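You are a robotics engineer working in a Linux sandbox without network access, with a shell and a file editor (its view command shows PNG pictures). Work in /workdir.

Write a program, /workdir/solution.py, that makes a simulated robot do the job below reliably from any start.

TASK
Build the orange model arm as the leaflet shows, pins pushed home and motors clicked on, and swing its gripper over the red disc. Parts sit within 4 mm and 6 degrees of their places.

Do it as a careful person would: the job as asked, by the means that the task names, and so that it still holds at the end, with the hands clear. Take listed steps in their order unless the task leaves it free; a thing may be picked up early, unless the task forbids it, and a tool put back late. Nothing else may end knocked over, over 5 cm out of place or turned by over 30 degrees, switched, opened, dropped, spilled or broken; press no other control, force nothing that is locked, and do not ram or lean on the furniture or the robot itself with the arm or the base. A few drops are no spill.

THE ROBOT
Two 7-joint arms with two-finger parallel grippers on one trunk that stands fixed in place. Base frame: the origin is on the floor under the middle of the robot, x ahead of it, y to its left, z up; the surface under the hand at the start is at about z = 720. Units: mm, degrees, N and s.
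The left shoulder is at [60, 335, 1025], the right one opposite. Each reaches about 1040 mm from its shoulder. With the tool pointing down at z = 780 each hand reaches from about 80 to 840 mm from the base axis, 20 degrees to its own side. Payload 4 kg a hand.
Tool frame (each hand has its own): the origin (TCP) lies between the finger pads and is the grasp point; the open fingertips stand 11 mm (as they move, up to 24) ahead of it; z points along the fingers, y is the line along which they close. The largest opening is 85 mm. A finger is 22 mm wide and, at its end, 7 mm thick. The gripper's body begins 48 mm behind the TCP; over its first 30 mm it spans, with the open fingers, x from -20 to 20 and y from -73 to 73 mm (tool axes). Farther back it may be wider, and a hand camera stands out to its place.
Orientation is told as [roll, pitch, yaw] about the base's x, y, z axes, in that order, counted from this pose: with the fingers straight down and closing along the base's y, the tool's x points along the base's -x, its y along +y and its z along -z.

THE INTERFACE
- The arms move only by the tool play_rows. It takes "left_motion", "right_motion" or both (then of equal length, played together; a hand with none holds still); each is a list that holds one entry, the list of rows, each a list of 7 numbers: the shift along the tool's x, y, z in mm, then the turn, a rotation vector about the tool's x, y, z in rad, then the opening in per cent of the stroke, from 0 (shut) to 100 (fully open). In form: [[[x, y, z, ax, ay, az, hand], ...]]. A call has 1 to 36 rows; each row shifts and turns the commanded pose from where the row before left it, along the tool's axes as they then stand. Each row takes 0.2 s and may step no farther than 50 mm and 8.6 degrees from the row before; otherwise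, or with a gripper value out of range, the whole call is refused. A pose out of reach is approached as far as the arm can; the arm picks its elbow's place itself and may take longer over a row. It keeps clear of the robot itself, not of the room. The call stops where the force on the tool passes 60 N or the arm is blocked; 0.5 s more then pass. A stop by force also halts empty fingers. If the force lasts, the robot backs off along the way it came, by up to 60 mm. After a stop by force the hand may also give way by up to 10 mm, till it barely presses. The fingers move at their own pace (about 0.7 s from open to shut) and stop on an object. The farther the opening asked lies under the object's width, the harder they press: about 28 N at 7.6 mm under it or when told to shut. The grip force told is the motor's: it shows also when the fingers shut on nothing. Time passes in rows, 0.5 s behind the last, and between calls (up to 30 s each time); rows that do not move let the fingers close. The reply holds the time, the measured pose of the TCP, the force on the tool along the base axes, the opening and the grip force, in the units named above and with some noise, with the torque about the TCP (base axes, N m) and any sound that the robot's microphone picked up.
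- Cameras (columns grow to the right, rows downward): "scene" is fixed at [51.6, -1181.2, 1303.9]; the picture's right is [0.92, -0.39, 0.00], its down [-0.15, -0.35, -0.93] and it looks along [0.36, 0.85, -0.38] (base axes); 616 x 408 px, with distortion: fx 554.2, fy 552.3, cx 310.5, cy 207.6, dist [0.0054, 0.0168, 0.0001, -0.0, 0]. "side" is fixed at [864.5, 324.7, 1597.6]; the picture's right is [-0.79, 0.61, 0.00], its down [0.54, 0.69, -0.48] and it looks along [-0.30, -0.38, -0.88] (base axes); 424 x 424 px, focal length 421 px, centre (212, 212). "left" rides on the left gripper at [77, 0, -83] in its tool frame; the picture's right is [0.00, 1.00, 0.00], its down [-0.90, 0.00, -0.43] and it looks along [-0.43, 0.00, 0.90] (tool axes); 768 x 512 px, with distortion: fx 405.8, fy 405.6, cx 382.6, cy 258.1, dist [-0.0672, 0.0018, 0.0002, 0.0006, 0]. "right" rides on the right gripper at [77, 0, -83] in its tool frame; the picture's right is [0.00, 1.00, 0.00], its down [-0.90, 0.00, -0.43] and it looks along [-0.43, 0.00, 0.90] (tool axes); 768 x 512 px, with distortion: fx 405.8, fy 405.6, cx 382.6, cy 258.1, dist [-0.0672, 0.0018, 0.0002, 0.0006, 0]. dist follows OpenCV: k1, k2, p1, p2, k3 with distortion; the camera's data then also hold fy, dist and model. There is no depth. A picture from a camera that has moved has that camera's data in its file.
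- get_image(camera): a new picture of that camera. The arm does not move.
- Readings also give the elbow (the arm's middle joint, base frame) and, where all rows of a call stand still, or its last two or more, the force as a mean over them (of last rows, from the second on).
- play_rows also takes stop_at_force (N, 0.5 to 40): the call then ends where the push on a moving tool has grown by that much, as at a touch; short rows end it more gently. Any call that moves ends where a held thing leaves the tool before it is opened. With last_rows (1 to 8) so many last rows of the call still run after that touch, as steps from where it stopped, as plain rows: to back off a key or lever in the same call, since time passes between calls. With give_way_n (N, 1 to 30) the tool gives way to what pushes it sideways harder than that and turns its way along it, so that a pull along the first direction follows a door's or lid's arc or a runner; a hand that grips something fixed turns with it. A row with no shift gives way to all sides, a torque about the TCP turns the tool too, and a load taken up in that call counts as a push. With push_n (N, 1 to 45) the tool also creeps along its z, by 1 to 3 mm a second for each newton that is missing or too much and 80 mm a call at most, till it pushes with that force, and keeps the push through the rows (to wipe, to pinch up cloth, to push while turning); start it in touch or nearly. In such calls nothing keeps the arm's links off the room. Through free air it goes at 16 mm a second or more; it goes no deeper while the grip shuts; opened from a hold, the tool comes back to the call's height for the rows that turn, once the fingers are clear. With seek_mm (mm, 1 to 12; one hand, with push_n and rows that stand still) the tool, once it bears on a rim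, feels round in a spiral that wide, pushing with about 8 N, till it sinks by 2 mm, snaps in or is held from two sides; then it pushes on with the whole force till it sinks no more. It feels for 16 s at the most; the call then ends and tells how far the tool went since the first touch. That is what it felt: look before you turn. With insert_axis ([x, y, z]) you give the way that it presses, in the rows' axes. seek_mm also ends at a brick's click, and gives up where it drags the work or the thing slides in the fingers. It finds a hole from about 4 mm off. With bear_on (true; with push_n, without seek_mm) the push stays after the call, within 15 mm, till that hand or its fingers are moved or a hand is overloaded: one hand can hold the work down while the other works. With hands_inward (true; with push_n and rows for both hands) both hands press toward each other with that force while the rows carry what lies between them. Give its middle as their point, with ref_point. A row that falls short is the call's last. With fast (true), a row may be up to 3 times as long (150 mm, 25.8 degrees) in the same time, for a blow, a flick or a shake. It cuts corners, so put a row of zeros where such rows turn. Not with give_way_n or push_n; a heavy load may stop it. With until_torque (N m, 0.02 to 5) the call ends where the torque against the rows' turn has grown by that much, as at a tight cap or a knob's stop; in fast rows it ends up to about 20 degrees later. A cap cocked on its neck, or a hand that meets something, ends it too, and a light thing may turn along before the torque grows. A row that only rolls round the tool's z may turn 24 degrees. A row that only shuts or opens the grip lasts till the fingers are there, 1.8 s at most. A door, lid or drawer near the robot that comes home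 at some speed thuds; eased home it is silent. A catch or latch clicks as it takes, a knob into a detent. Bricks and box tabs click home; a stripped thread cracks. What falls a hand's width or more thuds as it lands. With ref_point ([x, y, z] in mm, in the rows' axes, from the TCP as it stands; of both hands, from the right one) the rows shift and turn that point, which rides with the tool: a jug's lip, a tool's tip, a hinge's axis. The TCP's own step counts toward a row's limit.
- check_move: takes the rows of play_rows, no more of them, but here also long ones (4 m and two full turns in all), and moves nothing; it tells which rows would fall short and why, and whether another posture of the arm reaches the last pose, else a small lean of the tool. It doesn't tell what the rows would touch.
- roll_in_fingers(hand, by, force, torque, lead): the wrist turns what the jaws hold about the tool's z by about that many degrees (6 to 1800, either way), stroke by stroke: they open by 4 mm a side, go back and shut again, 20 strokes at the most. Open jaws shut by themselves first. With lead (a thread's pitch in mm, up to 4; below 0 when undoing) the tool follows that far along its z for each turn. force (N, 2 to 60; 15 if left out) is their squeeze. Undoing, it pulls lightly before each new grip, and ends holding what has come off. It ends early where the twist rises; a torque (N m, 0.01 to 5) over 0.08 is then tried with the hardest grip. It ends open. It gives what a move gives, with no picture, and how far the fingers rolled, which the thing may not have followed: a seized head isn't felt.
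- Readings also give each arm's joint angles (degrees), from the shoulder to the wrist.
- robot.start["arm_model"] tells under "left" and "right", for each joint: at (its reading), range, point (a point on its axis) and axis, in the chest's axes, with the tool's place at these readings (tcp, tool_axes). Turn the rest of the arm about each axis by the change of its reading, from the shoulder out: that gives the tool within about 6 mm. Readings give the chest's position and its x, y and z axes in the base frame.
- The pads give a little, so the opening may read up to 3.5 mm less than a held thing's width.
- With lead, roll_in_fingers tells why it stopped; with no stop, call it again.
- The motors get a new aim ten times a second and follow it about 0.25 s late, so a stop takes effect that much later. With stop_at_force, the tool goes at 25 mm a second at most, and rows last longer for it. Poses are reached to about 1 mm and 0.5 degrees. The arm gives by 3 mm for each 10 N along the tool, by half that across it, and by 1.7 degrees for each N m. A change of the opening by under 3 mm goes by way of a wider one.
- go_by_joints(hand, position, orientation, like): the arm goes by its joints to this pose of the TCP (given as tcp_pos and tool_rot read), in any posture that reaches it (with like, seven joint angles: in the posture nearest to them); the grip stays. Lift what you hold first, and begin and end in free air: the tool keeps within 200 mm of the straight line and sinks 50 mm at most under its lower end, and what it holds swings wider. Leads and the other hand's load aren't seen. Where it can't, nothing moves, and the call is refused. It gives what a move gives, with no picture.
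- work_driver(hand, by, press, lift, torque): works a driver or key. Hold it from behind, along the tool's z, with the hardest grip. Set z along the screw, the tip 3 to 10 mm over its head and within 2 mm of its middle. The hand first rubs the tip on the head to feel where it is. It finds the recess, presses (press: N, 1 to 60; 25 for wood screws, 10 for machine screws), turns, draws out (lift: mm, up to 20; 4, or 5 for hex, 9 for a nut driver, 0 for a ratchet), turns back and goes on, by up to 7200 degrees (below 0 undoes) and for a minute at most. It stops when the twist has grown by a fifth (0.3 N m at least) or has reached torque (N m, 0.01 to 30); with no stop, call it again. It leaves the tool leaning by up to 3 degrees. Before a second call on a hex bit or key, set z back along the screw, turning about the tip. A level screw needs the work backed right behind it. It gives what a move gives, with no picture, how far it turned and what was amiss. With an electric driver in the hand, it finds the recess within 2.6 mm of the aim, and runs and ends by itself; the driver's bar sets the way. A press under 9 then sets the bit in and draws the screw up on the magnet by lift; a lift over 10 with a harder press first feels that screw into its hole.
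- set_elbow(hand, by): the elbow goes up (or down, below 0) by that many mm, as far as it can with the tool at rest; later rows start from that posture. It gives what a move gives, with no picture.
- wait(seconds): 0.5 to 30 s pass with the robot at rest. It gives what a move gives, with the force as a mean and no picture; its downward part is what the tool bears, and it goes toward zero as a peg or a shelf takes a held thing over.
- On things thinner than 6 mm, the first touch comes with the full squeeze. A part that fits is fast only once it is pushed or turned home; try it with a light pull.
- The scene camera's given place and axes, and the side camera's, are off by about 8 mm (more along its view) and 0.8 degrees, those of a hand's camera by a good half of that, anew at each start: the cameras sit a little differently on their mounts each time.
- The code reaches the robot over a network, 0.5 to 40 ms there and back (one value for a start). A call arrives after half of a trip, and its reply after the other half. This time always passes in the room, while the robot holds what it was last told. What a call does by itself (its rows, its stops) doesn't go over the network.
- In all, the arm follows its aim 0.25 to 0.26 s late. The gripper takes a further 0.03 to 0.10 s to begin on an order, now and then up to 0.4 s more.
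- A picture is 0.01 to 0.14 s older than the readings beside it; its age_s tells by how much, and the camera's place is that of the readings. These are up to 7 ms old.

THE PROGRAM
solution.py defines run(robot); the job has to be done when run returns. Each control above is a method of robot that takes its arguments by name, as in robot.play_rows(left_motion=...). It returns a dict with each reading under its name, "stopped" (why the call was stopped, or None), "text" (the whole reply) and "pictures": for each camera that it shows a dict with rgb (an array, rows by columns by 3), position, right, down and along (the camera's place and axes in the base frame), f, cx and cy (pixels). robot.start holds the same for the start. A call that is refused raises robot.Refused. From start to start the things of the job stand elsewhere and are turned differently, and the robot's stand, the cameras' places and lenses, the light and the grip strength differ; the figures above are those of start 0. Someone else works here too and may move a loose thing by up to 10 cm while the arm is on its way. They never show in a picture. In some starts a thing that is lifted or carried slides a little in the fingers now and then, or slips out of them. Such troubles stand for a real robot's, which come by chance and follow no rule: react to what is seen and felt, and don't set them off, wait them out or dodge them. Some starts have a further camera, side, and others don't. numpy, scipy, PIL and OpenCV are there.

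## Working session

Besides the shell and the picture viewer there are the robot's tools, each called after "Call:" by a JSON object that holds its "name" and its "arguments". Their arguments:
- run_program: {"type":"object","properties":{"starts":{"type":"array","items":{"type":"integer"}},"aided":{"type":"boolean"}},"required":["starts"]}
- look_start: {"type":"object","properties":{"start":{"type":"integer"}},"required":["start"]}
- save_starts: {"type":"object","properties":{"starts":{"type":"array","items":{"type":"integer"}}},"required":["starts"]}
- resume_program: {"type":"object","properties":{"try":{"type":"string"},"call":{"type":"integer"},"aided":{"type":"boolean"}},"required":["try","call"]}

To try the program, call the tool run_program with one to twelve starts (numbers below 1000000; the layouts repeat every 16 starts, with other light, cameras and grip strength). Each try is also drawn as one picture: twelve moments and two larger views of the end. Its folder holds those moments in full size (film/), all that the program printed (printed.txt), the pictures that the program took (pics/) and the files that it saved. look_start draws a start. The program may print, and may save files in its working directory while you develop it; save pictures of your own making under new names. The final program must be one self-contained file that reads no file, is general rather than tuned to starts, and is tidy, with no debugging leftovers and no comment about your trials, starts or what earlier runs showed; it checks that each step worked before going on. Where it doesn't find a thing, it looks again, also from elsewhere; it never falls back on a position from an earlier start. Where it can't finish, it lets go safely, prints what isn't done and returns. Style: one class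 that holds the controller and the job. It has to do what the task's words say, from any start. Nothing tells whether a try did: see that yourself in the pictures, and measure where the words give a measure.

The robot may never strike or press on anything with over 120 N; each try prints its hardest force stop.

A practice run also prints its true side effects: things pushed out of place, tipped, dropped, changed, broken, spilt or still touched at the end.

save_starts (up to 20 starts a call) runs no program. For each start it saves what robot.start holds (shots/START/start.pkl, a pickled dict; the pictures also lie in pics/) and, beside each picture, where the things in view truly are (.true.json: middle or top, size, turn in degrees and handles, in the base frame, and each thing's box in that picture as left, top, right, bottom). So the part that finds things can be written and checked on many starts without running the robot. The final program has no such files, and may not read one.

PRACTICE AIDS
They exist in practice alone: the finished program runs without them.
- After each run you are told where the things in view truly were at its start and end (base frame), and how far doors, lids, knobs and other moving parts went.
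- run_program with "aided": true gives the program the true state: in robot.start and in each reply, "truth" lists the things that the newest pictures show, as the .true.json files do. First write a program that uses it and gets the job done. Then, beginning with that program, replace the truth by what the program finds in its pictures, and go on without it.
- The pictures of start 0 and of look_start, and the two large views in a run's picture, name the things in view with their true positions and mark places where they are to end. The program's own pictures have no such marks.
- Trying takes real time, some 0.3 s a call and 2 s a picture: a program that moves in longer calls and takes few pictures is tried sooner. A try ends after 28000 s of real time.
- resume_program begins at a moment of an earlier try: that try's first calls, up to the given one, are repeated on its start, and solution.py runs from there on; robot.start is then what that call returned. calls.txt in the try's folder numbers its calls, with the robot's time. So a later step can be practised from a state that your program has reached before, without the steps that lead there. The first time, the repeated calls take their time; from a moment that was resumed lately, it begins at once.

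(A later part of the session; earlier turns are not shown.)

```bash
cd /workdir && cat src/f_*.py; cat dev/harness.py dev/x3.py dev/mk.sh dev/ld.py dev/sub.py
```

```text
# ---------------------------------------------------------------- finding things in pictures

SIGHTS = np.array([(np.sqrt(1 - z * z) * np.cos(2.39996 * k), np.sqrt(1 - z * z) * np.sin(2.39996 * k), z)
                   for k, z in enumerate(np.linspace(-0.99, 0.99, 100))], np.float32)
UNSEEN = np.array(8 * [0.2] + 5 * [0.4], np.float32)


def ramp(value, low, high):
    return np.clip((value - low) / (high - low), 0, 1)


def paint_layers(image, usual):
    """How well each pixel fits each paint. Glare washes colours out, so pale pixels count a little for them."""
    hue, rich, bright = cv2.split(cv2.cvtColor(image / usual, cv2.COLOR_RGB2HSV))
    dull = ramp(rich * np.minimum(bright, 1), 0.3, 0.18)
    washed = 0.25 * ramp(rich, 0.25, 0.12) * ramp(bright, 1.0, 1.2)
    coloured = [np.maximum(washed, ramp(abs((hue - middle + 180) % 360 - 180), width + 8, width)
                           * ramp(rich, least, least + 0.12) * ramp(bright, 0.15, 0.3))
                for middle, width, least in ((26, 14, 0.22), (352, 12, 0.14), (218, 18, 0.1))]
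    return np.dstack(coloured + [dull * ramp(bright, 0.85, 0.6), dull * ramp(bright, 0.3, 0.5)])


def edge_layers(image):
    """How well each pixel lies near an edge in each of eight directions."""
    gx, gy = (cv2.Sobel(image, -1, *order, scale=1 / 8) for order in ((1, 0), (0, 1)))
    xx, yy, xy = (cv2.transform(product, np.full((1, 3), 1 / 3)) for product in (gx * gx, gy * gy, gx * gy))
    strength, doubled = ramp(np.sqrt(xx + yy), 2.0, 8.0), np.arctan2(2 * xy, xx - yy)
    layers = [cv2.GaussianBlur(cv2.dilate(strength * ramp(np.cos(doubled - k * np.pi / 4), 0.5, 0.9), np.ones((2, 2))),
                               (0, 0), 0.9) for k in range(8)]
    return np.dstack([layers[k] - 0.4 * layers[k - 4] for k in range(8)])


def clues(view, shrink, others):
    """The edge and paint layers of the shrunk picture, and where neither the hands nor known things are in the way."""
    if shrink not in view.levels:
        image = cv2.resize(view.image, None, fx=1 / shrink, fy=1 / shrink, interpolation=cv2.INTER_AREA)
        view.levels[shrink] = np.dstack([edge_layers(image), paint_layers(image, view.light)]).astype(np.float16)
    layers = view.levels[shrink].astype(np.float32)
    free = np.pad(np.ones(np.subtract(layers.shape[:2], 2), np.uint8), 1)
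    for form, T, *_ in view.screens + others:
        C = inverse(view.camera) @ T
        for s in form.solids:
            points = apply(C, s.points)
            if points[:, 2].max() > 20:
                rim = cv2.convexHull((pixels(view, points[points[:, 2] > 20]) / shrink).astype(np.int32))
                cv2.polylines(free, [rim], True, 0, 2)
                if s.paint != "navy":
                    cv2.fillConvexPoly(free, rim, 0)
    layers[free == 0] = UNSEEN
    return layers, free.astype(np.float32)


def templates(thing, sights):
    """Edge points, their directions, painted points and their paints, of a thing as seen from each of the SIGHTS."""
    for sight in set(sights.tolist()) - thing.drawn:
        eye = thing.form.middle + 350 * SIGHTS[sight]
        line = outline(thing.form, eye, thing.form.radius / 15)
        share = np.cumsum(line.weight * (1 + line.rim))
        edge = np.searchsorted(share, (np.arange(40) + 0.5) / 40 * share[-1])
        some = np.arange(0, len(thing.cloud), len(thing.cloud) // 100)
        shown = some[~hidden(thing.form, thing.cloud[some], eye)]
        shown = shown[np.linspace(0, len(shown) - 1, 12).astype(int)]
        for store, value in zip(thing.templates, (line.points[edge], line.along[edge], thing.cloud[shown],
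                                                  8 + thing.paints[shown])):
            store[sight] = value
        thing.drawn.add(sight)
    return thing.templates


def look_up(layers, u, v, layer=0):
    rows, columns, depth = np.atleast_3d(layers).shape
    u, v = np.clip(u, 0, columns - 1).astype(np.int32), np.clip(v, 0, rows - 1).astype(np.int32)
    return layers.ravel()[(v * columns + u) * depth + layer]


def projector(view, shrink):
    """The matrix that takes points of the room to homogeneous pixels of the shrunk picture."""
    lens = np.eye(4)
    lens[:2, :3] = np.c_[np.diag(view.focal), view.centre + 0.5] / shrink
    return lens @ inverse(view.camera)


def likeness(view, shrink, layers, thing, T, spots):
    """How well the picture shows the thing at pose T shifted to each of the spots."""
    P = (projector(view, shrink) @ T).astype(np.float32)
    offsets = (projector(view, shrink)[:3, :3] @ spots.T).astype(np.float32)
    sights = np.argmax(((view.camera[:3, 3] - apply(T, thing.form.middle) - spots) @ T[:3, :3]) @ SIGHTS.T, 1)
    points, along, painted, paint = templates(thing, sights)

    def project(stored, which):
        u, v, depth = np.moveaxis(stored @ P[:3, :3].T + P[:3, 3], 2, 0)[:, sights[which]] + offsets[:, which, None]
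        return u / depth, v / depth

    score = look_up(layers, *project(painted, slice(None)), paint[sights]).mean(1)
    good = score > 0.3
    (u, v), (du, dv, dz) = project(points, good), np.moveaxis(along @ P[:3, :3].T, 2, 0)[:, sights[good]]
    direction = (np.arctan2(du - u * dz, v * dz - dv) * np.float32(8 / np.pi) + 8.5).astype(np.int32) & 7
    score[good] = look_up(layers, u, v, direction).mean(1) * (0.3 + 0.7 * score[good])
    return score * good


def match(views, thing, turns, spots, shrink, others=(), effort=1):
    """Tries a thing in each of the turns, shifted to the most promising of the spots. Gives the likeliest poses."""
    middles = (spots + apply(turns[0], thing.form.middle)).astype(np.float32)
    stacks, weights, promise = [], [], 0
    for view in views:
        layers, free = clues(view, shrink, list(others))
        P = projector(view, shrink).astype(np.float32)
        u, v, depth = P[:3, :3] @ middles.T + P[:3, 3:]
        depth = np.maximum(depth, 50)
        u, v = u / depth, v / depth
        size = int(thing.form.radius * view.focal[0] / np.median(depth).clip(150, 400) / shrink) | 1
        shown, paint, edges = (cv2.blur(layer * free, (k * size, k * size), borderType=cv2.BORDER_CONSTANT) for layer, k in (
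            (1, 2), (layers[..., 8 + thing.paint], 1), (np.maximum.reduce(cv2.split(layers)[:8]), 2)))
        shown = np.pad(shown[1:-1, 1:-1], 1)
        weights.append(look_up(shown, u, v) ** 2 * (300 / np.maximum(depth, 300)) ** 2)
        likely = np.sqrt(np.abs(paint * edges))
        promise += weights[-1] * look_up(likely / (cv2.blur(likely, (5 * size, 5 * size)) + 0.1), u, v)
        stacks.append(layers)
    weights = np.array(weights)
    promise = promise / (weights.sum(0) + 0.05)
    keep = np.argsort(-promise)[:effort * min(30000 // len(turns), 6000)]
    spots, weights = spots[keep], weights[:, keep]
    weights *= weights >= np.maximum(np.sort(weights, 0)[-3:][0], 0.03)
    scores = np.zeros((len(turns), len(spots)))
    for view, layers, weight in zip(views, stacks, weights):
        for row, T in zip(scores, turns if weight.any() else ()):
            row[weight > 0] += weight[weight > 0] * likeness(view, shrink, layers, thing, T, spots[weight > 0])
    scores, best = scores / (weights.sum(0) + 0.05), []
    for k in np.argsort(-scores.ravel())[:150]:
        T = pose(spots[k % len(spots)]) @ turns[k // len(spots)]
        if scores.flat[k] > 0.1 and len(best) < 2 + 2 * effort and all(misfit(thing, T, other) > 6 * shrink for other in best):
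            best.append(T)
    return best


def misfit(thing, A, B):
    """How far (mm) the ends of a thing lie apart between two poses, whichever way round it looks the same."""
    ends = thing.form.middle + np.vstack([np.eye(3), -np.eye(3)]) * thing.form.reach
    if thing.is_round:
        return np.linalg.norm(apply(A, ends[[2, 5]]) - apply(B, ends[[2, 5]]), axis=1).max()
    return min(np.linalg.norm(apply(A, ends) - apply(B @ twin, ends), axis=1).max() for twin in thing.twins)


def rate(views, thing, T, others=()):
    """From 0 to 1, how well the views bear out a thing at pose T, and how much of it they show."""
    scores, shares = [], []
    for view in views:
        line = trace(view, thing.form, T, others)
        if len(line.uv) < 8:
            continue
        offset, strength = find_edges(view, line, 2.5)
        at, along = line.uv + offset[:, None] * line.normal, line.normal[:, ::-1] * (0.5, -0.5)
        askew = np.sqrt(np.mean((sample(view.image, at + along) - sample(view.image, at - along)) ** 2, 1))
        hits = ramp(strength, 1.5, 5) * ramp(abs(offset) / line.zoom, 1.8, 0.8) * ramp(askew / (strength + 1), 0.7, 0.35)
        some = np.arange(0, len(thing.cloud), len(thing.cloud) // 200)
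        some = some[~hidden(thing.form, thing.cloud[some], inverse(line.C)[:3, 3])]
        uv = pixels(view, apply(line.C, thing.cloud[some]))
        shown = inside(view, uv) & ~covered(view, apply(T, thing.cloud[some]), others)
        if shown.any():
            paints = paint_layers(sample(view.image, uv[shown][None]), view.light)[0]
            colour = paints[np.arange(len(paints)), thing.paints[some[shown]]].mean()
            scores.append(np.average(hits, weights=line.weight * (1 + line.rim)) * min(1, 0.25 + colour))
            shares.append(shown.mean())
    shares = np.array(shares) ** 2
    return (np.dot(scores, shares) / (shares.sum() + 0.04), np.sqrt(shares.sum())) if scores else (0.0, 0.0)


def calibrate(views, things, mounts, reach, seen=None):
    """One step of fitting the cameras' mounts and the poses of things that lie on the table, all together.

    things: shape and pose of each. seen: where each view shows the first thing, while the views still disagree.
    Gives the mounts, the poses, and how much higher the table lies.
    """
    hands, blocks, offsets, weights = list(mounts), [], [], []
    for (v, view), (k, (form, T)) in itertools.product(enumerate(views), enumerate(things)):
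        P = seen[v] if seen else T
        line = trace(view, form, P, things[:k] + things[k + 1:])
        if len(line.uv) > 8:
            row = edge_equations(view, line, reach)
            by_pose = row.by_shape @ np.kron(np.eye(2), T[:3, :3].T)
            blocks.append(np.hstack([row.by_camera * (hand == view.hand) for hand in hands] + [by_pose[:, 2:3]]
                                    + [by_pose[:, [0, 1, 5]] * (each == k) for each in range(len(things))]))
            offsets.append(row.offset + row.by_shape @ to_step(inverse(T) @ P))
            weights.append(row.weight / np.sqrt(1 + len(line.uv) / 60))
    information = np.diag(1 / np.array(2 * [5, 5, 5, 0.01, 0.01, 0.01] + [10] + len(things) * [20, 20, 0.2]) ** 2)
    change = robust_step(np.vstack(blocks), np.concatenate(offsets), np.concatenate(weights), information,
                         np.zeros(len(information)), 10 if seen else reach / 2.5)
    poses = [pose(T[:3, 3] + (x, y, change[12]), turn(Z, np.degrees(yaw))[:3, :3] @ T[:3, :3])
             for (_, T), (x, y, yaw) in zip(things, change[13:].reshape(-1, 3))]
    return {hand: mounts[hand] @ from_step(change[6 * k:]) for k, hand in enumerate(hands)}, poses, change[12]


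# ================= dev harness
import pickle,time,os,traceback,copy,builtins
np.set_printoptions(suppress=True,linewidth=200,precision=1)
_log=open('log.txt','w',buffering=1)
def log(*a): builtins.print(*a,file=_log)
def print(*a): builtins.print(*a); log('>>',*a)
STATE=('arms','aim','opening','mounts','table','unknown_height','places','held','missing','built','clicks','unfastened','shunned')
class Spy:
    def __init__(s,r): s.r=r; s.start=r.start; s.Refused=r.Refused; s.n=0; s.t=0; s.t0=time.time(); s.wall=0; s.depth=0
    def __getattr__(s,name):
        f=getattr(s.r,name)
        def call(**kw):
            t=time.time(); pad='  '*s.depth
            try: L=f(**kw)
            except s.Refused as e: log(pad,'REFUSED',name,str(e)[:200]); s.n+=1; raise
            s.wall+=time.time()-t; s.n+=1; s.t=L.get('time',s.t)
            if name=='check_move':
                if any('fall short' in k and v for k,v in L.items()): log(pad,'check:',L['text'][:300].replace('\n',' | '))
            elif name!='get_image':
                h=kw.get('hand') or ('left' if 'left_motion' in kw else 'right')
                extra=[l[:260] for l in L['text'].split('\n') if not any(l.startswith(k) for k in('time','left_','right_','chest')) and 'joints allow' not in l]
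                opt={k:(np.round(v,2).tolist()) for k,v in kw.items() if 'motion' not in k}
                log(pad,f"#{s.n} {s.t:.0f}s/{time.time()-t:.1f} {h[0]} {len(kw.get(h+'_motion',[[]])[0])}",opt or '',L[h+'_tcp_pos'],L[h+'_tool_rot'],'F',L.get(h+'_mean force',L[h+'_force']),'w',L[h+'_grip_width'],L[h+'_gripper_force'],*extra)
            return L
        return call
def state_of(b): return {k:getattr(b,k) for k in STATE}
def dump_view(b,hand,P,name):
    P=dict(P); P['last']={k:v for k,v in b.reading.items() if k!='pictures'}; P['cam']=hand
    P['state']=state_of(b)
    P['rgb']=cv2.imencode('.png',P['rgb'])[1]
    pickle.dump(P,open(name+'.pkl','wb'))
_view_of=Builder.view_of
def view_of(b,hand,P):
    v=_view_of(b,hand,P); v.name=f'v{b.robot.n:03d}{hand[0]}'
    if isinstance(b.robot,Spy): dump_view(b,hand,P,v.name); log('  '*b.robot.depth,'pic',v.name)
    return v
Builder.view_of=view_of
def brief(x):
    if isinstance(x,np.ndarray) and x.shape==(4,4): return f'<{x[:3,3]} {Rotation.from_matrix(x[:3,:3]).as_euler("xyz",degrees=True)}>'
    if isinstance(x,SimpleNamespace):
        if hasattr(x,'image'): return getattr(x,'name','view')
        if hasattr(x,'parent'): return x.name
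        return '{'+' '.join(f'{k}={brief(v)}' for k,v in vars(x).items() if not callable(v))+'}'
    if isinstance(x,(list,tuple)): return '['+' '.join(brief(v) for v in x[:6])+']'
    if isinstance(x,(float,np.floating)): return f'{x:.2f}'
    return str(x)[:80]
def watch(*names,enter=True):
    for n in names:
        def mk(n,f):
            def g(b,*a,**k):
                r=b.robot; t=time.time(); w=r.wall
                if enter:
                    log('  '*r.depth+f'{n}(',*[brief(x) for x in a],f') @{r.n}')
                    if n in('assemble','swing','inspect'): pickle.dump((state_of(b),r.n),open(f's{r.n:03d}.pkl','wb'))
                r.depth+=1
                try: out=f(b,*a,**k)
                finally: r.depth-=1
                if enter: log('  '*r.depth+f'={n}',brief(out),f'cpu {time.time()-t-r.wall+w:.1f}')
                else: log('  '*r.depth+f'{n}(',*[brief(x) for x in a[:2]],') =',brief(out),f'cpu {time.time()-t-r.wall+w:.1f}')
                return out
            return g
        if hasattr(Builder,n): setattr(Builder,n,mk(n,getattr(Builder,n)))
def resume(robot,f):
    b=Builder.__new__(Builder); st,n=pickle.load(open(f,'rb')); vars(b).update(st)
    b.robot=Spy(robot); b.robot.n=n; b.reading=robot.start; b.kit=make_kit(); b.recent=[]; return b
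watch('find_fixture','tour','survey','find','assemble','take','pass_over','lay_down','move_aside','make_room','inspect','insert','follow_load','follow','lose','look_at','check_seat','approach','squeeze','press','swing'); watch('recognise','plan','plan_passing',enter=False)
_refine=Builder.refine
def refine(b,name,views,T,*a,**k):
    r=_refine(b,name,views,T,*a,**k)
    import sys
    if sys._getframe(1).f_code.co_name not in('settle_on','polish','<listcomp>','recognise','survey'):
        d=to_step(inverse(T)@r.pose); log('  '*b.robot.depth,'refine',name,f'{r.score:.2f} {r.share:.2f}',brief(r.pose),'d',d[:3],d[3:]*57.3)
    return r
Builder.refine=refine

def seats(b):
    for n in b.built: log('   seat',n,np.array(b.off_seat(STEP[n],b.places[n])),brief(b.places[n]))
def finish(b):
    r=b.robot
    pickle.dump((state_of(b),r.n),open(f's{r.n:03d}.pkl','wb')); seats(b)
    print('built',len(b.built),'real',round(time.time()-r.t0),'robot',round(r.wall))
def run(robot):
    r=Spy(robot); b=Builder(r)
    try: b.run()
    except Exception as e: log(traceback.format_exc()); print('EXC',repr(e))
    if 'gripper' in b.built: log('swing left',b.swing_left())
    finish(b)
#!/bin/bash
cd /workdir; cat src/[a-k]_*.py dev/harness.py "$@" > solution.py; python3 -m py_compile solution.py; rm -rf __pycache__
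exec(open('/workdir/dev/base.py').read())
def load(run,name):
    """builder in the state it had at a picture, and that view"""
    f=glob.glob(f'/workdir/runs/{run}/v{name}*.pkl')[0]
    P=loadP(f); b=Builder.__new__(Builder); vars(b).update(P['state']); b.kit=make_kit(); b.recent=[]
    return b,bview(b,f)
def also(b,run,name):
    r=b.reading; v=bview(b,glob.glob(f'/workdir/runs/{run}/v{name}*.pkl')[0]); b.reading=r; return v
def br(T): return f'<{T[:3,3].round(1)} {Rotation.from_matrix(T[:3,:3]).as_euler("xyz",degrees=True).round(1)}>'
def sub(f,a,b,n=1):
    f=__import__('glob').glob(f'/workdir/src/{f}_*.py')[0] if len(f)==1 else f
    s=open(f).read(); assert s.count(a)==n,(f,a,s.count(a)); open(f,'w').write(s.replace(a,b))
```

```bash
cd /workdir && ls runs | tail -14; cat dev/lg.py dev/show.py dev/base.py; grep -n "^swing\|^inspect\|=swing" runs/014_start4/log.txt runs/014_start7/log.txt
```

```text
013_start15
013_start3
014_start0
014_start1
014_start10
014_start15
014_start2
014_start3
014_start4
014_start5
014_start6
014_start7
014_start8
014_start9
# usage: lg.py run from [to] [-m]  : compact log between call numbers (-m: also moves)
import sys,glob,re
f=glob.glob(f'/workdir/runs/{sys.argv[1]}/log.txt')[0]; mv='-m' in sys.argv; a=[x for x in sys.argv[2:] if x!='-m']
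lo=int(a[0]) if a else 0; hi=int(a[1]) if len(a)>1 else 9999; n=0
for l in open(f):
    m=re.search(r'[#@](\d+)',l) or re.search(r'pic v(\d+)',l)
    if m: n=int(m[1])
    if not lo<=n<=hi: continue
    t=l.strip()
    if t.startswith('check:'):
        k=globals().get('k',0)+1
        if k>1: continue
        t=re.sub(r'(row \d+),[ \d,]+',r'\1.. ',t).replace('(1 is at the shoulder)','').replace('hand would fall short','')
    else:
        if globals().get('k',0)>1: print(f'   (+{k-1} checks)')
        k=0
    if t.startswith('#'):
        if not mv and not re.search('heard|stopped|reach|seek|left the|blocked',t): continue
        t=t.replace("{'stop_at_force': ",'{f').replace(', ',',')
    if re.match(r'=(follow|assemble|insert|lose|check_seat|take True)|follow(_load)?\(|pic|plan_passing',t): continue
    t=re.sub(r'\{grip=\{.*?\} pose=',' {',t); t=re.sub(r' twin=<.*?>','',t); t=re.sub(r' +',' ',t).replace('[ ','[')
    print(' '*((len(l)-len(l.lstrip()))//2)+t[:250 if t.startswith('#') else 170])
# usage: show.py run target radius views...   (target: thing name or x,y,z or 'full')
exec(open('dev/base.py').read())
run,target,r=sys.argv[1],sys.argv[2],float(sys.argv[3]); ims=[]
K=make_kit()
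for n in sys.argv[4:]:
    over=n.endswith('+'); n=n.rstrip('+')
    P=loadP(glob.glob(f'runs/{run}*/v{n}*.pkl')[0]); st=P['state']; h=P['cam']
    v=make_view(P); v.rgb=v.image.clip(0,255).astype(np.uint8); tool=from_angles(P['last'][h+'_tcp_pos'],P['last'][h+'_tool_rot']); v.camera=tool@st['mounts'][h]
    poses={**st['places'],**{l.name:from_angles(P['last'][g+'_tcp_pos'],P['last'][g+'_tool_rot'])@inverse(l.pose) for g,l in st['held'].items()}}
    c=None if target=='full' else apply(tool,(0,0,20)) if target=='tool' else apply(poses[target],K[target].form.middle) if target in poses else np.array(eval(target),float)
    im=dots(v,[(K[m].form,T) for m,T in poses.items() if m not in FIXTURES] if over else [],c,r,500)
    cv2.putText(im,n,(4,16),0,0.55,(255,255,0),1); ims.append(im)
cols=min(len(ims),2 if target=='full' else 3)
while len(ims)%cols: ims.append(0*ims[0])
cv2.imwrite('v/a.png',np.vstack([np.hstack(ims[i:i+cols]) for i in range(0,len(ims),cols)])[...,::-1])
import os; os.environ['OMP_NUM_THREADS']=os.environ['OPENBLAS_NUM_THREADS']='1'
import glob,pickle,time,json,sys
_src=''.join(open(f).read() for f in sorted(glob.glob('/workdir/src/[a-k]_*.py'))); open('/tmp/all.py','w').write(_src); exec(compile(_src,'/tmp/all.py','exec'))
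sys.path.insert(0,'/workdir/dev'); import cam
np.set_printoptions(suppress=True,linewidth=170,precision=2)
def dots(v,forms,c=None,r=None,size=500):
    if c is None: M=np.array([[-1,0,767.],[0,-1,511]]); sz=(768,512)
    else:
        uv=pixels(v,apply(inverse(v.camera),c)); s=r*v.focal[0]/apply(inverse(v.camera),c)[2]; k=size/(2*s)
        M=np.array([[-k,0,size/2+k*uv[0]],[0,-k,size/2+k*uv[1]]]); sz=(size,size)
    im=cv2.warpAffine(v.rgb,M,sz,flags=cv2.INTER_CUBIC)
    for f,T in forms:
        l=trace(v,f,T,spacing=2.5 if c is not None else 4)
        for p,rim in zip(l.uv@M[:,:2].T+M[:,2],l.rim): cv2.circle(im,tuple(int(round(x*8)) for x in p),7,(0,255,0) if rim else (0,255,255),-1,cv2.LINE_AA,3)
    return im
def pview(P,mount=None):
    v=make_view(P); v.hand=P['cam']; v.rgb=P['rgb']; v.last=P['last']
    v.tool=from_angles(P['last'][v.hand+'_tcp_pos'],P['last'][v.hand+'_tool_rot']); v.opening=P['last'][v.hand+'_grip_width']
    if mount: v.camera=v.told@mount[v.hand]
    return v
_mk=make_kit; _K=[]
def make_kit():
    if not _K: _K.append(_mk())
    return _K[0]
class Fake:
    """kinematic stand-in"""
    class Refused(Exception): pass
    def __init__(s,start):
        s.start=start; s.L={k:v for k,v in start.items() if k!='pictures'}; s.n=0; s.rows=0
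    def play_rows(s,**kw):
        s.L=dict(s.L); s.n+=1
        for h in SIDE:
            if h+'_motion' in kw:
                T=from_angles(s.L[h+'_tcp_pos'],s.L[h+'_tool_rot'])
                assert len(kw[h+'_motion'][0])<=36
                for r in kw[h+'_motion'][0]:
                    assert np.linalg.norm(r[:3])<=50 and np.degrees(np.linalg.norm(r[3:6]))<=8.6,r
                    T=T@from_step(np.array(r)); s.rows+=1
                s.L[h+'_tcp_pos']=T[:3,3].tolist(); s.L[h+'_tool_rot']=to_angles(T).tolist(); s.L[h+'_grip_width']=r[6]*.85
        return s.L
    def check_move(s,**kw): return {}
    def get_image(s,camera):
        P=dict(s.start['pictures'][camera]); C=from_angles(s.L[camera+'_tcp_pos'],s.L[camera+'_tool_rot'])@CAMERA
        P.update(position=C[:3,3],right=C[:3,0],down=C[:3,1],along=C[:3,2]); return {'pictures':{camera:P}}
def shot(k): return pickle.load(open(f'/workdir/shots/{k}/start.pkl','rb'))
def loadP(f):
    P=pickle.load(open(f,'rb'))
    if P['rgb'].ndim!=3: P['rgb']=cv2.imdecode(P['rgb'],1)
    return P
def bview(b,f):
    P=loadP(f); b.reading=P['last']; v=b.view_of(P['cam'],P); v.rgb=v.image.clip(0,255).astype(np.uint8); v.name=os.path.basename(f)[:-4]; v.state=P['state']; return v
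def truth(k):
    out=[]
    for f in glob.glob(f'/workdir/shots/{k%16}/pics/*.true.json'):
        for t in json.load(open(f))['things']:
            if not any(o['name']==t['name'] and o['centre']==t['centre'] for o in out): out.append(t)
    return out
NAMES={'disc post':'post','disc cradle':'cradle','model disc':'disc','arm pedestal':'pedestal','arm turret':'turret','lower arm':'lower arm','forearm':'forearm','model gripper':'gripper','cable conduit':'conduit'}
def make_kit():
    import hashlib
    h=hashlib.md5(b''.join(open(f,'rb').read() for f in sorted(glob.glob('/workdir/src/[ade]_*.py')))).hexdigest()
    f=f'/tmp/kit_{h}.pkl'
    if not _K:
        if not os.path.exists(f): pickle.dump(_mk(),open(f,'wb'))
        _K.append(pickle.load(open(f,'rb')))
    return _K[0]
runs/014_start4/log.txt:848:swing( ) @467
runs/014_start4/log.txt:875:=swing None cpu 1.2
runs/014_start4/log.txt:876:inspect( ) @484
runs/014_start4/log.txt:934:swing( ) @495
runs/014_start4/log.txt:958:=swing None cpu 1.3
runs/014_start4/log.txt:959:swing( ) @508
runs/014_start4/log.txt:982:=swing None cpu 1.0
runs/014_start4/log.txt:983:swing( ) @520
runs/014_start4/log.txt:1006:=swing None cpu 0.8
runs/014_start4/log.txt:1007:inspect( ) @532
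runs/014_start4/log.txt:1065:swing( ) @543
runs/014_start4/log.txt:1091:=swing None cpu 1.0
runs/014_start4/log.txt:1092:inspect( ) @558
runs/014_start4/log.txt:1151:swing left 6.419745582473922
runs/014_start7/log.txt:817:swing( ) @444
runs/014_start7/log.txt:844:=swing None cpu 1.3
runs/014_start7/log.txt:845:inspect( ) @461
runs/014_start7/log.txt:905:swing( ) @472
runs/014_start7/log.txt:918:=swing None cpu 1.4
runs/014_start7/log.txt:919:swing( ) @480
runs/014_start7/log.txt:931:=swing None cpu 0.5
runs/014_start7/log.txt:932:swing( ) @487
runs/014_start7/log.txt:944:=swing None cpu 0.5
runs/014_start7/log.txt:945:swing( ) @494
runs/014_start7/log.txt:968:=swing None cpu 1.0
runs/014_start7/log.txt:969:inspect( ) @506
runs/014_start7/log.txt:1029:swing( ) @517
runs/014_start7/log.txt:1042:=swing None cpu 0.7
runs/014_start7/log.txt:1043:swing( ) @525
runs/014_start7/log.txt:1066:=swing None cpu 1.2
runs/014_start7/log.txt:1067:inspect( ) @537
runs/014_start7/log.txt:1128:swing left 7.282959995703607
```

```bash
cd /workdir && cat src/d_*.py; cat dev/dry.py
```

```text
# ---------------------------------------------------------------- the shapes of the kit and of the hand

def plate_shape():
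    screws = [mark(circle(3.8, 10.5, (x, y)), Z) for x in (-45, 185) for y in (-50, 50)]
    return shape([block((-55, 195), (-60, 60), (0, 10), "navy", 1.2), drum(10, (10, 30), "steel", 2.8),
                  drum(6, (10, 24), "steel", 2.3, at=(145, 0))], screws)


def stand_shape():
    rails = [block((x - 1.5, x + 1.5), (102, 131), (14, 19), "steel") for x in (8, 22, 78, 92)]
    return shape([block((-22, 22), (-18, 18), (0, 24), "steel"), block((77, 113), (-17, 17), (0, 68), "steel"),
                  block((22, 77), (-12, 12), (0, 3.5), "steel"), block((42.5, 57.5), (12, 102), (0, 3.5), "steel"),
                  block((3, 97), (102, 131), (0, 14), "steel")] + rails,
                 [window((-11, 11), (-8, 8), 24), window((84, 106), (-10, 10), 68)])


def leaflet_shape():
    return shape([slab([(0, 5), (1.8, 4), (150.3, 261.2), (148.5, 262.2)], (-210, 210), "white"),
                  block((0, 193), (-210, 210), (0, 2), "white")])


def turret_shape():
    return shape([drum(29, (0, 24), "orange", 0.5), slab(arched((-15, 23), (24, 56), 5.2), (-16, 16), "orange"),
                  block((-46, -24), (-14, 14), (12, 24), "orange", 1.7), drum(4.8, (24, 30), "steel", 1, at=(-33, 0))],
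                 [window((-6.6, 14.6), (-7.5, 7.5), 56), bore(5, 4, 43, 16), mark(circle(9), -Z)])


def lower_arm_shape():
    ball = 3.2 * unit([v for v in itertools.product((-1, 0, 1), repeat=3) if any(v)])

    def piece(*stations):
        core = np.array([(x + dx, y, z) for x, z in stations for dx in (-13, 13) for y in (-10.6, 10.6)])
        return solid((core[:, None] + ball).reshape(-1, 3), "orange", False)

    solids, holes = [piece((7, -23.7), (-7, 23.7))], []
    for s in (1, -1):
        solids += [piece((7 * s, -23.7 * s), (7 * s, -34.4 * s)),
                   block((7 * s - 10.2, 7 * s + 10.2), (-6.5, 6.5), sorted((-36 * s, -63.5 * s)), "orange", 1)]
        holes.append(bore(5, 7 * s, -50.5 * s, 6.5))
    return shape(solids, holes)


def forearm_shape():
    pegs = [drum(3, (25.5, 33), "steel", 1, at=(x, 0)) for x in (40, 118)]
    return shape([slab(arched((-20, 20), (0, 36), 6.9, 3.4), (-15.9, 15.9), "orange"),
                  block((-58, -18), (-14.3, 14.3), (0.5, 16.6), "steel", 2.4),
                  block((17, 141), (-12.2, 12.2), (6, 25.6), "orange", 2.2),
                  block((138.4, 171.8), (-15.9, 15.9), (0.3, 26), "orange"), drum(4.8, (36, 44.5), "steel", 1)] + pegs,
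                 [window((144.4, 165.8), (-9.7, 9.7), 26), bore(4.9, 0, 13.3, 15.9)])


def gripper_shape():
    claws = [slab([(2.1 * s, 0), (4.8 * s, 0), (8.9 * s, 22.4), (2.1 * s, 22.4)], (-4.8, 4.8), "black") for s in (-1, 1)]
    return shape([block((-14, 14), (-13, 13), (63, 80), "white", 1.5),
                  block((-10, 10), (-9, 9), (22.4, 64), "white", 1.2)] + claws)


def conduit_shape():
    bend = np.linspace(0, np.pi, 11)
    path = np.r_[[[39, 0, 12.5]], np.c_[39 * np.cos(bend), 0 * bend, 20.2 + 20.4 * np.sin(bend)], [[-39, 0, 12.5]]]
    rings = [apply(pose(p) @ aligned(Z, t), circle(5.4)) for p, t in zip(path, unit(np.gradient(path, axis=0)))]
    return shape([drum(8.8, (0, 12.5), "black", 0.5, at=(x, 0)) for x in (-39, 39)]
                 + [solid(np.vstack(pair), "black", False) for pair in zip(rings, rings[1:])])


def motor_shape(paint):
    return shape([drum(11.9, (11.2, 30.1), paint, 2.2), drum(11.9, (0, 11.2), "steel", 0.5)])


def pedestal_shape():
    return shape([drum(28.9, (0, 23.7), "black", 0.5), drum(8, (23.7, 46.3), "steel", 3)], [mark(circle(11), -Z)])


def post_shape():
    return shape([drum(15, (0, 15.8), "steel", 0.5), drum(9, (15.8, 60), "steel", 0.5), drum(5, (60, 69), "steel", 1.7)])


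def cradle_shape():
    return shape([drum(22.8, (0, 19.7), "steel", 0.5)], [mark(circle(17.5, 19.7), Z), mark(circle(6), -Z)])


def disc_shape():
    return shape([drum(29, (6.6, 18.5), "red", 0.4, 0.4), drum(16, (0, 6.6), "red")])


def pin_shape():
    return shape([drum(10.9, (-16.8, 0), "black", 1, 1.9), drum(4, (0, 31.4), "steel", 2.2)])


def fingertip(opening):
    """How far the fingertips stand ahead of the TCP."""
    return min(24.0, np.sqrt(57.15 ** 2 - (opening / 2 - 4.9) ** 2) - 32)


@functools.lru_cache(maxsize=None)
def hand_shape(opening):
    """Fingers, links, body, camera and wrist in the tool's axes, at a whole number of mm of opening."""
    half, tip = opening / 2, fingertip(opening)
    knuckle = np.interp(opening, (0, 28, 85), (62, 68, 72)), np.interp(opening, (0, 28, 85), (-62, -68, -88))
    links = [(11, [(half, tip), (half + 7, tip), (half + 7, tip - 38), (half, tip - 38)]),
             (9, [(half + 6, tip - 2), (half + 13.5, tip - 7), (half + 14, tip - 40), (half + 6, tip - 40)]),
             (19.5, [(half + 1, tip - 43), (half + 4, tip - 37), (half + 11, tip - 37), (half + 14, tip - 43),
                     (20, -82), (6, -72)]),
             (13.5, [(half + 8, tip - 41), (half + 27, tip - 41), (half + 31, tip - 47), (knuckle[0], knuckle[1]),
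                     (knuckle[0] - 5, knuckle[1] - 8), (30, -92)])]
    fingers = [solid([(x, s * y, z) for y, z in profile for x in (-width, width)], "black")
               for width, profile in links for s in (-1, 1)]
    return shape(fingers + [block((-20, 20), (-42, 42), (-101, -48), "black"), drum(46, (-350, -135), "white"),
                            drum(38, (-135, -98), "black"), block((-54, -28), (-17, 17), (-120, -82), "black"),
                            block((30, 99), (-15, 15), (-120, -84), "black"),
                            block((35, 80), (-45, 45), (-170, -135), "white")])


@functools.lru_cache(maxsize=None)
def hand_body(opening):
    return SimpleNamespace(form=hand_shape(opening), cloud=skin(hand_shape(opening), 4)[0])
# kinematic dry run of the whole job with perfect vision
__name__='x'
exec(open('dev/t16.py').read())
import traceback
_pr=Fake.play_rows
def play_rows(s,**kw):
    L=_pr(s,**kw); L['text']='heard: snap' if kw.get('stop_at_force') else ''; L['stopped']=None
    for h in SIDE:
        if h+'_motion' in kw and L[h+'_grip_width']<1: L[h+'_grip_width']=s.obj[h]
    s.t=getattr(s,'t',0)+0.7+0.2*len(next(v for k,v in kw.items() if 'motion' in k)[0])
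    return L
Fake.play_rows=play_rows
Builder.look=lambda b,h: b.recent.append(SimpleNamespace(hand=h,tool=b.tool(h),camera=b.tool(h)@CAMERA)) or b.recent[-1]
Builder.refine=lambda b,n,v,T,*a,**k: SimpleNamespace(pose=T,score=0.9,share=1.0)
Builder.check_around=lambda *a:None
_cl=Builder.clasp
def clasp(b,h,n,T,g): b.robot.obj[h]=g.width; return _cl(b,h,n,T,g)
Builder.clasp=clasp
_sq=Builder.squeeze
def squeeze(b,s): b.robot.obj=dict.fromkeys(SIDE,47.6); return _sq(b,s)
Builder.squeeze=squeeze
ev=[]
def note(n,f):
    g=getattr(Builder,n)
    def w(b,*a,**k):
        r=g(b,*a,**k); s=f(b,a,r)
        if s: ev.append(s)
        return r
    setattr(Builder,n,w)
def tl(T): return round(angle(T[:3,2],-Z))
_tr=Builder.travel
def travel(b,h,g):
    t=time.time(); n=b.robot.rows; r=_tr(b,h,g)
    if not r: ev.append(f'FAIL({h[0]},{g[:3,3].round()},{to_angles(g).round()})')
    elif time.time()-t>1.5: ev.append(f'(detour {time.time()-t:.0f}s {b.robot.rows-n}r)')
    return r
Builder.travel=travel
note('take',lambda b,a,r: f'\n   {a[1]} {a[0][0]}{tl(a[2].pose)}/{a[2].cost:.1f}')
note('pass_over',lambda b,a,r: f'pass{r}')
note('lay_down',lambda b,a,r: 'laid')
note('insert',lambda b,a,r: f'-> {a[1][0]}{tl(a[2].pose)}/{a[2].cost:.1f}')
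note('approach',lambda b,a,r: r and f'+{a[0]} {r[0]}{tl(b.aim[r])}')
if __name__=='x':
  for k in map(int,sys.argv[1:]):
    b=from_truth(k); b.robot.obj=dict.fromkeys(SIDE,0); t=time.time(); ev.clear()
    try: b.build(); b.swing(); ev.append(f'left {b.swing_left():.1f}')
    except Stuck as e: ev.append('STUCK '+str(e))
    except Exception: ev.append(traceback.format_exc())
    out=[o.strip()[:170] for o in ' '.join(ev).split('\n   ') if not __import__('re').fullmatch(r'[a-z ]+ [lr](0|15)/[01]\.\d -> [lr](0|15)/[012]\.\d',o.strip())][:12]
    print('layout',k,b.places['plate'][:2,3],f'calls {b.robot.n} sim {b.robot.t:.0f} cpu {time.time()-t:.0f}:',' | '.join(out),flush=True)
```

```bash
cd /workdir && python3 dev/lg.py 014_start4 440 500 -m | cut -c1-200
```

```text
  check_seat( conduit ) @440
    refine forearm 0.78 0.61 <[580.8 20.5 885.3] [-0.3 -0.8 -117.3]> d [0.2 -0.1 0.2] [-0.2 0.5 0.2]
   refine conduit 0.81 1.00 <[545.4 -48.4 913.1] [0. -0.7 -117.4]> d [-1.2 -0. 1.1] [0.3 0.1 -0.1]
assemble( gripper ) @440
 plan( gripper <[509.3 -117.8 850.5] [-0.3 -0.8 -117.3]> ) = {hand=left pick= {<[706.9 53. 815.4] [-180. -15. -10.7]> opening=46 cost=0.48} cost=3.66} cpu 4.7
 take( left gripper {<[706.9 53. 815.4] [-180. -15. -10.7]> opening=46 cost=0.48} ) @440
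  #442 806s/2.7 r 13 [367.3,-450.0,1009.3] [0.3,-0.1,-70.1] F [0.2,-0.4,0.3] w 30.3 0.1
  #443 807s/1.2 l 2 [370.9,451.4,1009.6] [0.1,0.1,69.7] F [-0.02,-0.05,-0.13] w 46.1 0.1
  #445 812s/4.7 l 21 [686.9,56.0,881.2] [0.3,14.7,169.1] F [-0.8,0.3,0.4] w 46.1 0.1
  refine gripper 0.96 1.00 <[711.7 51.7 720.1] [-0. -0. 169.5]> d [0.2 0.4 -0. ] [0. -0. 0.2]
  #447 815s/2.7 l 5 {f6} [702.2,54.6,836.6] [-0.2,15.2,169.5] F [-0.9,0.3,-0.3] w 45.7 0.1
  #448 816s/1.0 l 2 {f6} [704.2,51.2,820.4] [-0.2,15.2,169.4] F [-0.7,-0.7,1.0] w 45.7 0.0
  #449 817s/1.0 l 1 {f6} [707.1,53.5,817.2] [0.3,14.7,169.6] F [1.0,-0.6,0.8] w 46.1 0.2
  #450 818s/1.1 l 1 {f6} [706.4,52.1,814.9] [-0.2,15.2,169.5] F [0.0,-0.7,-0.4] w 45.6 0.1
  #451 818s/1.0 l 1 {f6} [708.0,52.8,816.0] [0.3,14.7,169.6] F [0.1,-0.7,0.5] w 45.6 0.1
  #452 820s/1.8 l 2 [707.8,52.6,816.0] [0.3,14.7,169.6] F [-0.08,-0.11,-0.09] w 26.6 28.7
  #453 821s/2.3 l 3 [708.0,51.5,841.2] [0.3,14.7,169.6] F [0.0,0.0,0.0] w 25.9 29.1
 insert( gripper left {<[512.7 -112.1 945.7] [179.7 -15.8 -117.2]> opening=46 cost=2.06} ) @453
  #455 830s/8.3 l 34 [515.5,-110.1,1039.9] [0.4,15.9,63.0] F [1.0,-0.3,-0.1] w 25.9 28.9
   refine gripper 0.80 0.98 <[512.9 -114.9 944.9] [-0.1 -0.6 -116.8]> d [-1.3 0.5 0.2] [0.3 0.3 0.3]
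   refine forearm 0.81 0.69 <[580.9 20.6 884.8] [-0.2 -1.2 -117.3]> d [-0.2 -0. -0.4] [0. -0.4 -0. ]
  #457 832s/2.1 l 3 {f6} [513.5,-111.1,1018.5] [0.2,16.3,62.4] F [-0.2,-0.5,-0.8] w 25.9 29.1
  #458 833s/1.0 l 1 {f6} [513.6,-111.7,1014.5] [0.7,16.4,62.5] F [-0.5,-0.5,0.0] w 25.9 28.5
  #459 833s/1.0 l 1 {f6} [512.6,-111.0,1011.1] [0.6,16.9,62.5] F [-0.7,-1.2,-0.4] w 25.9 29.1
  #460 834s/1.6 l 1 {f6} [513.7,-111.6,1010.8] [0.7,16.5,62.5] F [1.1,-0.1,-0.7] w 25.9 28.8
  #461 835s/0.9 l 1 {f6} [512.7,-111.0,1011.1] [0.1,16.3,62.4] F [0.3,0.2,-0.3] w 25.9 28.9
  #462 837s/3.8 l 17 {f3} [512.3,-112.6,980.1] [0.2,16.5,62.4] F [-1.7,-1.4,1.1] w 25.9 28.8 stopped in row 10 (left hand): the force on the tool changed by as much as was asked; the commanded pose no
  #463 844s/11.5 l 3 {'push_n': 8,'seek_mm': 4,'insert_axis': [-0.26,0.0,0.96]} [504.8,-127.3,955.3] [0.1,22.1,62.4] F [-1.36,-2.62,5.22] w 25.9 28.6 the left tool went since the first touch: [-6.7,-1
  #464 845s/3.3 l 2 [504.6,-127.5,955.5] [0.1,22.2,62.4] F [-0.12,-0.04,0.6] w 46.1 0.1
  #465 847s/1.6 l 3 [508.9,-119.1,976.7] [0.1,22.2,62.4] F [0.2,-0.4,-0.7] w 46.1 0.1
  #466 848s/1.2 l 3 [516.3,-105.2,1019.4] [0.1,22.2,62.4] F [0.2,0.1,-0.2] w 46.1 0.1
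  check_seat( gripper ) @467
    refine forearm 0.62 0.36 <[580.9 20.3 885.2] [-0.2 -0.6 -117.5]> d [0.2 0.1 0.4] [-0. 0.6 -0.2]
   refine gripper 0.93 1.00 <[508.9 -117.4 849.2] [-0.5 0.1 -117.5]> d [-0.1 -0. -0.6] [-0.3 0.7 -0. ]
swing( ) @467
 approach( forearm [{pose=<[155. 0. 31.6] [180. 0. 180.]> width=36 cost=0.00 spares=[20 13 7] square=<[155. 0. 31.6] [180. 0. 180.]>} {pose=<[155. 0. 31.6] [180. 0. 0.]> w
  #469 852s/3.3 l 17 [368.2,448.7,1008.1] [0.0,-0.1,70.0] F [0.1,0.2,-0.3] w 46.1 0.1
  #470 854s/1.1 r 2 [367.8,-449.9,1009.2] [0.3,-0.2,-70.1] F [-0.16,0.28,0.07] w 56.4 0.0
  #472 856s/2.3 r 11 [508.3,-117.3,988.9] [-0.1,-0.7,-117.6] F [-0.4,-0.5,0.3] w 56.4 0.0
   refine forearm 0.73 0.48 <[580.6 19.5 885.4] [-0. -0.1 -117.5]> d [0.8 0.2 0.2] [0.2 0.5 0. ]
  #474 859s/2.1 r 5 {f6} [510.6,-117.9,938.1] [0.3,-0.1,-117.6] F [0.3,-0.3,0.6] w 56.4 0.0
  #475 860s/1.1 r 2 {f6} [509.3,-117.6,923.3] [-0.2,0.0,-117.5] F [0.8,0.0,0.3] w 56.4 0.0
  #476 861s/0.6 r 1 {f6} [508.0,-118.1,917.7] [-0.1,0.1,-117.5] F [0.5,-0.3,0.7] w 56.4 0.2
  #477 862s/0.9 r 1 {f6} [509.5,-117.4,918.0] [0.0,-0.4,-117.5] F [-0.5,0.2,0.0] w 56.4 0.0
  #478 863s/0.6 r 1 {f6} [509.3,-118.2,916.9] [-0.1,0.1,-117.5] F [-0.1,-0.1,0.1] w 56.4 0.1
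 =approach right cpu 0.6
 #479 864s/1.0 r 2 [509.3,-118.4,916.9] [-0.1,0.1,-117.5] F [-0.14,-0.17,-0.03] w 35.5 0.1
 #480 868s/18.4 r 19 {f8} [576.5,-135.0,916.8] [-0.1,-0.1,-89.2] F [0.6,0.2,-0.5] w 35.5 0.0
 #481 870s/1.7 r 2 [576.6,-134.9,916.7] [-0.1,-0.1,-89.2] F [0.02,0.0,0.03] w 56.9 0.0
 #482 871s/1.1 r 3 [576.3,-134.8,942.9] [-0.1,-0.1,-89.2] F [0.1,0.1,0.4] w 56.9 0.0
 #483 872s/1.1 r 3 [577.1,-133.7,986.9] [-0.1,-0.1,-89.2] F [0.5,-0.1,-0.2] w 56.9 0.1
  refine forearm 0.55 0.26 <[576.7 21.3 886.2] [0. 1.4 -90.8]> d [-0.9 1.1 0.7] [0.1 1.5 -1.1]
  refine gripper 0.79 0.59 <[575.8 -134.7 848.3] [0.3 0.6 -90.4]> d [0.1 -0.6 0.1] [0.6 0. -0.7]
=swing None cpu 1.2
inspect( ) @484
 look_at( [576.2 -59.7 845.1] 300 [] ) @484
  #486 876s/2.5 r 13 [459.6,-76.3,1001.6] [21.5,-14.4,-27.5] F [-0.1,-0.2,0.1] w 56.9 0.0
  #487 877s/1.0 r 2 [459.6,-76.3,1001.6] [21.5,-14.4,-27.6] F [0.07,-0.21,0.14] w 85.3 0.0
 =look_at [v488r] cpu 0.4
 look_at( [576.2 -59.7 845.1] 300 [v488r] ) @488
  #490 886s/5.8 r 36 [496.2,-178.2,972.8] [-18.2,-28.6,92.3] F [0.0,-0.6,-0.2] w 85.3 0.1
  #491 887s/1.3 r 5 [500.7,-189.3,969.0] [-0.2,-34.6,60.1] F [-0.1,-0.6,0.2] w 85.3 0.1
 =look_at [v492r] cpu 1.4
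 look_at( [576.2 -59.7 845.1] 300 [v488r v492r] ) @492
  #494 891s/3.0 r 13 [636.7,-199.9,965.5] [-29.1,-27.5,150.6] F [-0.3,-0.7,0.5] w 85.3 0.2
 =look_at [v495r] cpu 1.1
  refine pedestal 0.89 0.82 <[575.9 10.1 730.8] [-0.4 0.4 -89.5]> d [-0.1 -0.2 0.6] [0.1 0. -0.2]
  refine post 0.80 1.14 <[575.8 -134.7 730.6] [0.1 0.1 -90. ]> d [0.1 -0.1 0.4] [0.1 -0.1 -0.1]
  refine turret 0.81 1.33 <[576.4 9.6 754.3] [0.3 -0.1 -93.5]> d [0.1 0.2 -0.4] [0.5 0.1 -3.3]
  refine cradle 0.67 0.44 <[576.1 -135. 790.7] [0. 0. -90.4]> d [0.5 0.2 0.6] [-0.1 -0.4 -0. ]
  refine black motor 0.78 1.01 <[578.6 41.3 778.2] [0.3 -0.3 -93.2]> d [0.5 0.4 0.1] [-0. -0.1 0.1]
  refine disc 0.86 1.76 <[575.7 -135.1 804.2] [-0.4 -1.3 -90.4]> d [0.3 -0.6 1.3] [0. 0.8 0.1]
  refine lower arm 0.78 1.15 <[576.5 12.7 847.8] [-0. 0.1 -92.1]> d [-1.9 0.8 0.3] [0.2 0.6 -1.2]
  refine shoulder pin 0.84 1.14 <[559.5 6.1 796.3] [-88.7 -0.1 -93.6]> d [0.6 0.9 -0.5] [1. 0.1 0. ]
  refine forearm 0.37 1.27 <[576. 19.5 885.2] [-0.1 -0.2 -92. ]> d [2.4 0.4 -0.9] [-0.8 -0.7 2.5]
>> The forearm needs a closer look.
  refine blue motor 0.84 1.61 <[576.8 19.6 921.5] [0.3 0.2 -94.4]> d [2.5 1.4 -1. ] [-0.1 0.2 0.1]
  refine elbow pin 0.73 1.09 <[559. 20. 897.6] [-88.1 0.5 -93.4]> d [3.2 1.5 -0.6] [1.1 -1.1 0. ]
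  refine conduit 0.37 1.80 <[569.5 -58.5 912.1] [0.5 -0.8 -100.3]> d [2.6 0.4 0.1] [-0.5 -1.5 -5.7]
>> The conduit needs a closer look.
  refine gripper 0.13 1.29 <[565.2 -133.2 848.4] [1. -0.2 -96.6]> d [0.7 1.8 1.2] [-0.1 -1.5 -1.4]
>> The gripper needs a closer look.
=inspect None cpu 6.1
swing( ) @495
 approach( forearm [{pose=<[155. 0. 31.6] [180. 0. 180.]> width=36 cost=0.00 spares=[20 13 7] square=<[155. 0. 31.6] [180. 0. 180.]>} {pose=<[155. 0. 31.6] [180. 0. 0.]> w
  #496 896s/3.3 r 2 [636.5,-199.8,965.6] [-29.1,-27.5,150.5] F [-0.1,0.1,-0.12] w 56.5 0.1
  #498 900s/4.0 r 20 [561.1,-133.9,985.0] [1.0,0.6,-94.1] F [-0.1,1.1,-0.2] w 56.5 0.0
   refine forearm 0.29 1.27 <[575.9 19.5 885.4] [0.4 -0.2 -92.6]> d [2.3 0.3 -0.7] [-0.3 -0.7 1.9]
  #500 903s/2.5 r 5 {f6} [562.8,-134.2,938.2] [0.5,0.6,-94.5] F [0.3,0.6,0.5] w 56.5 0.1
```

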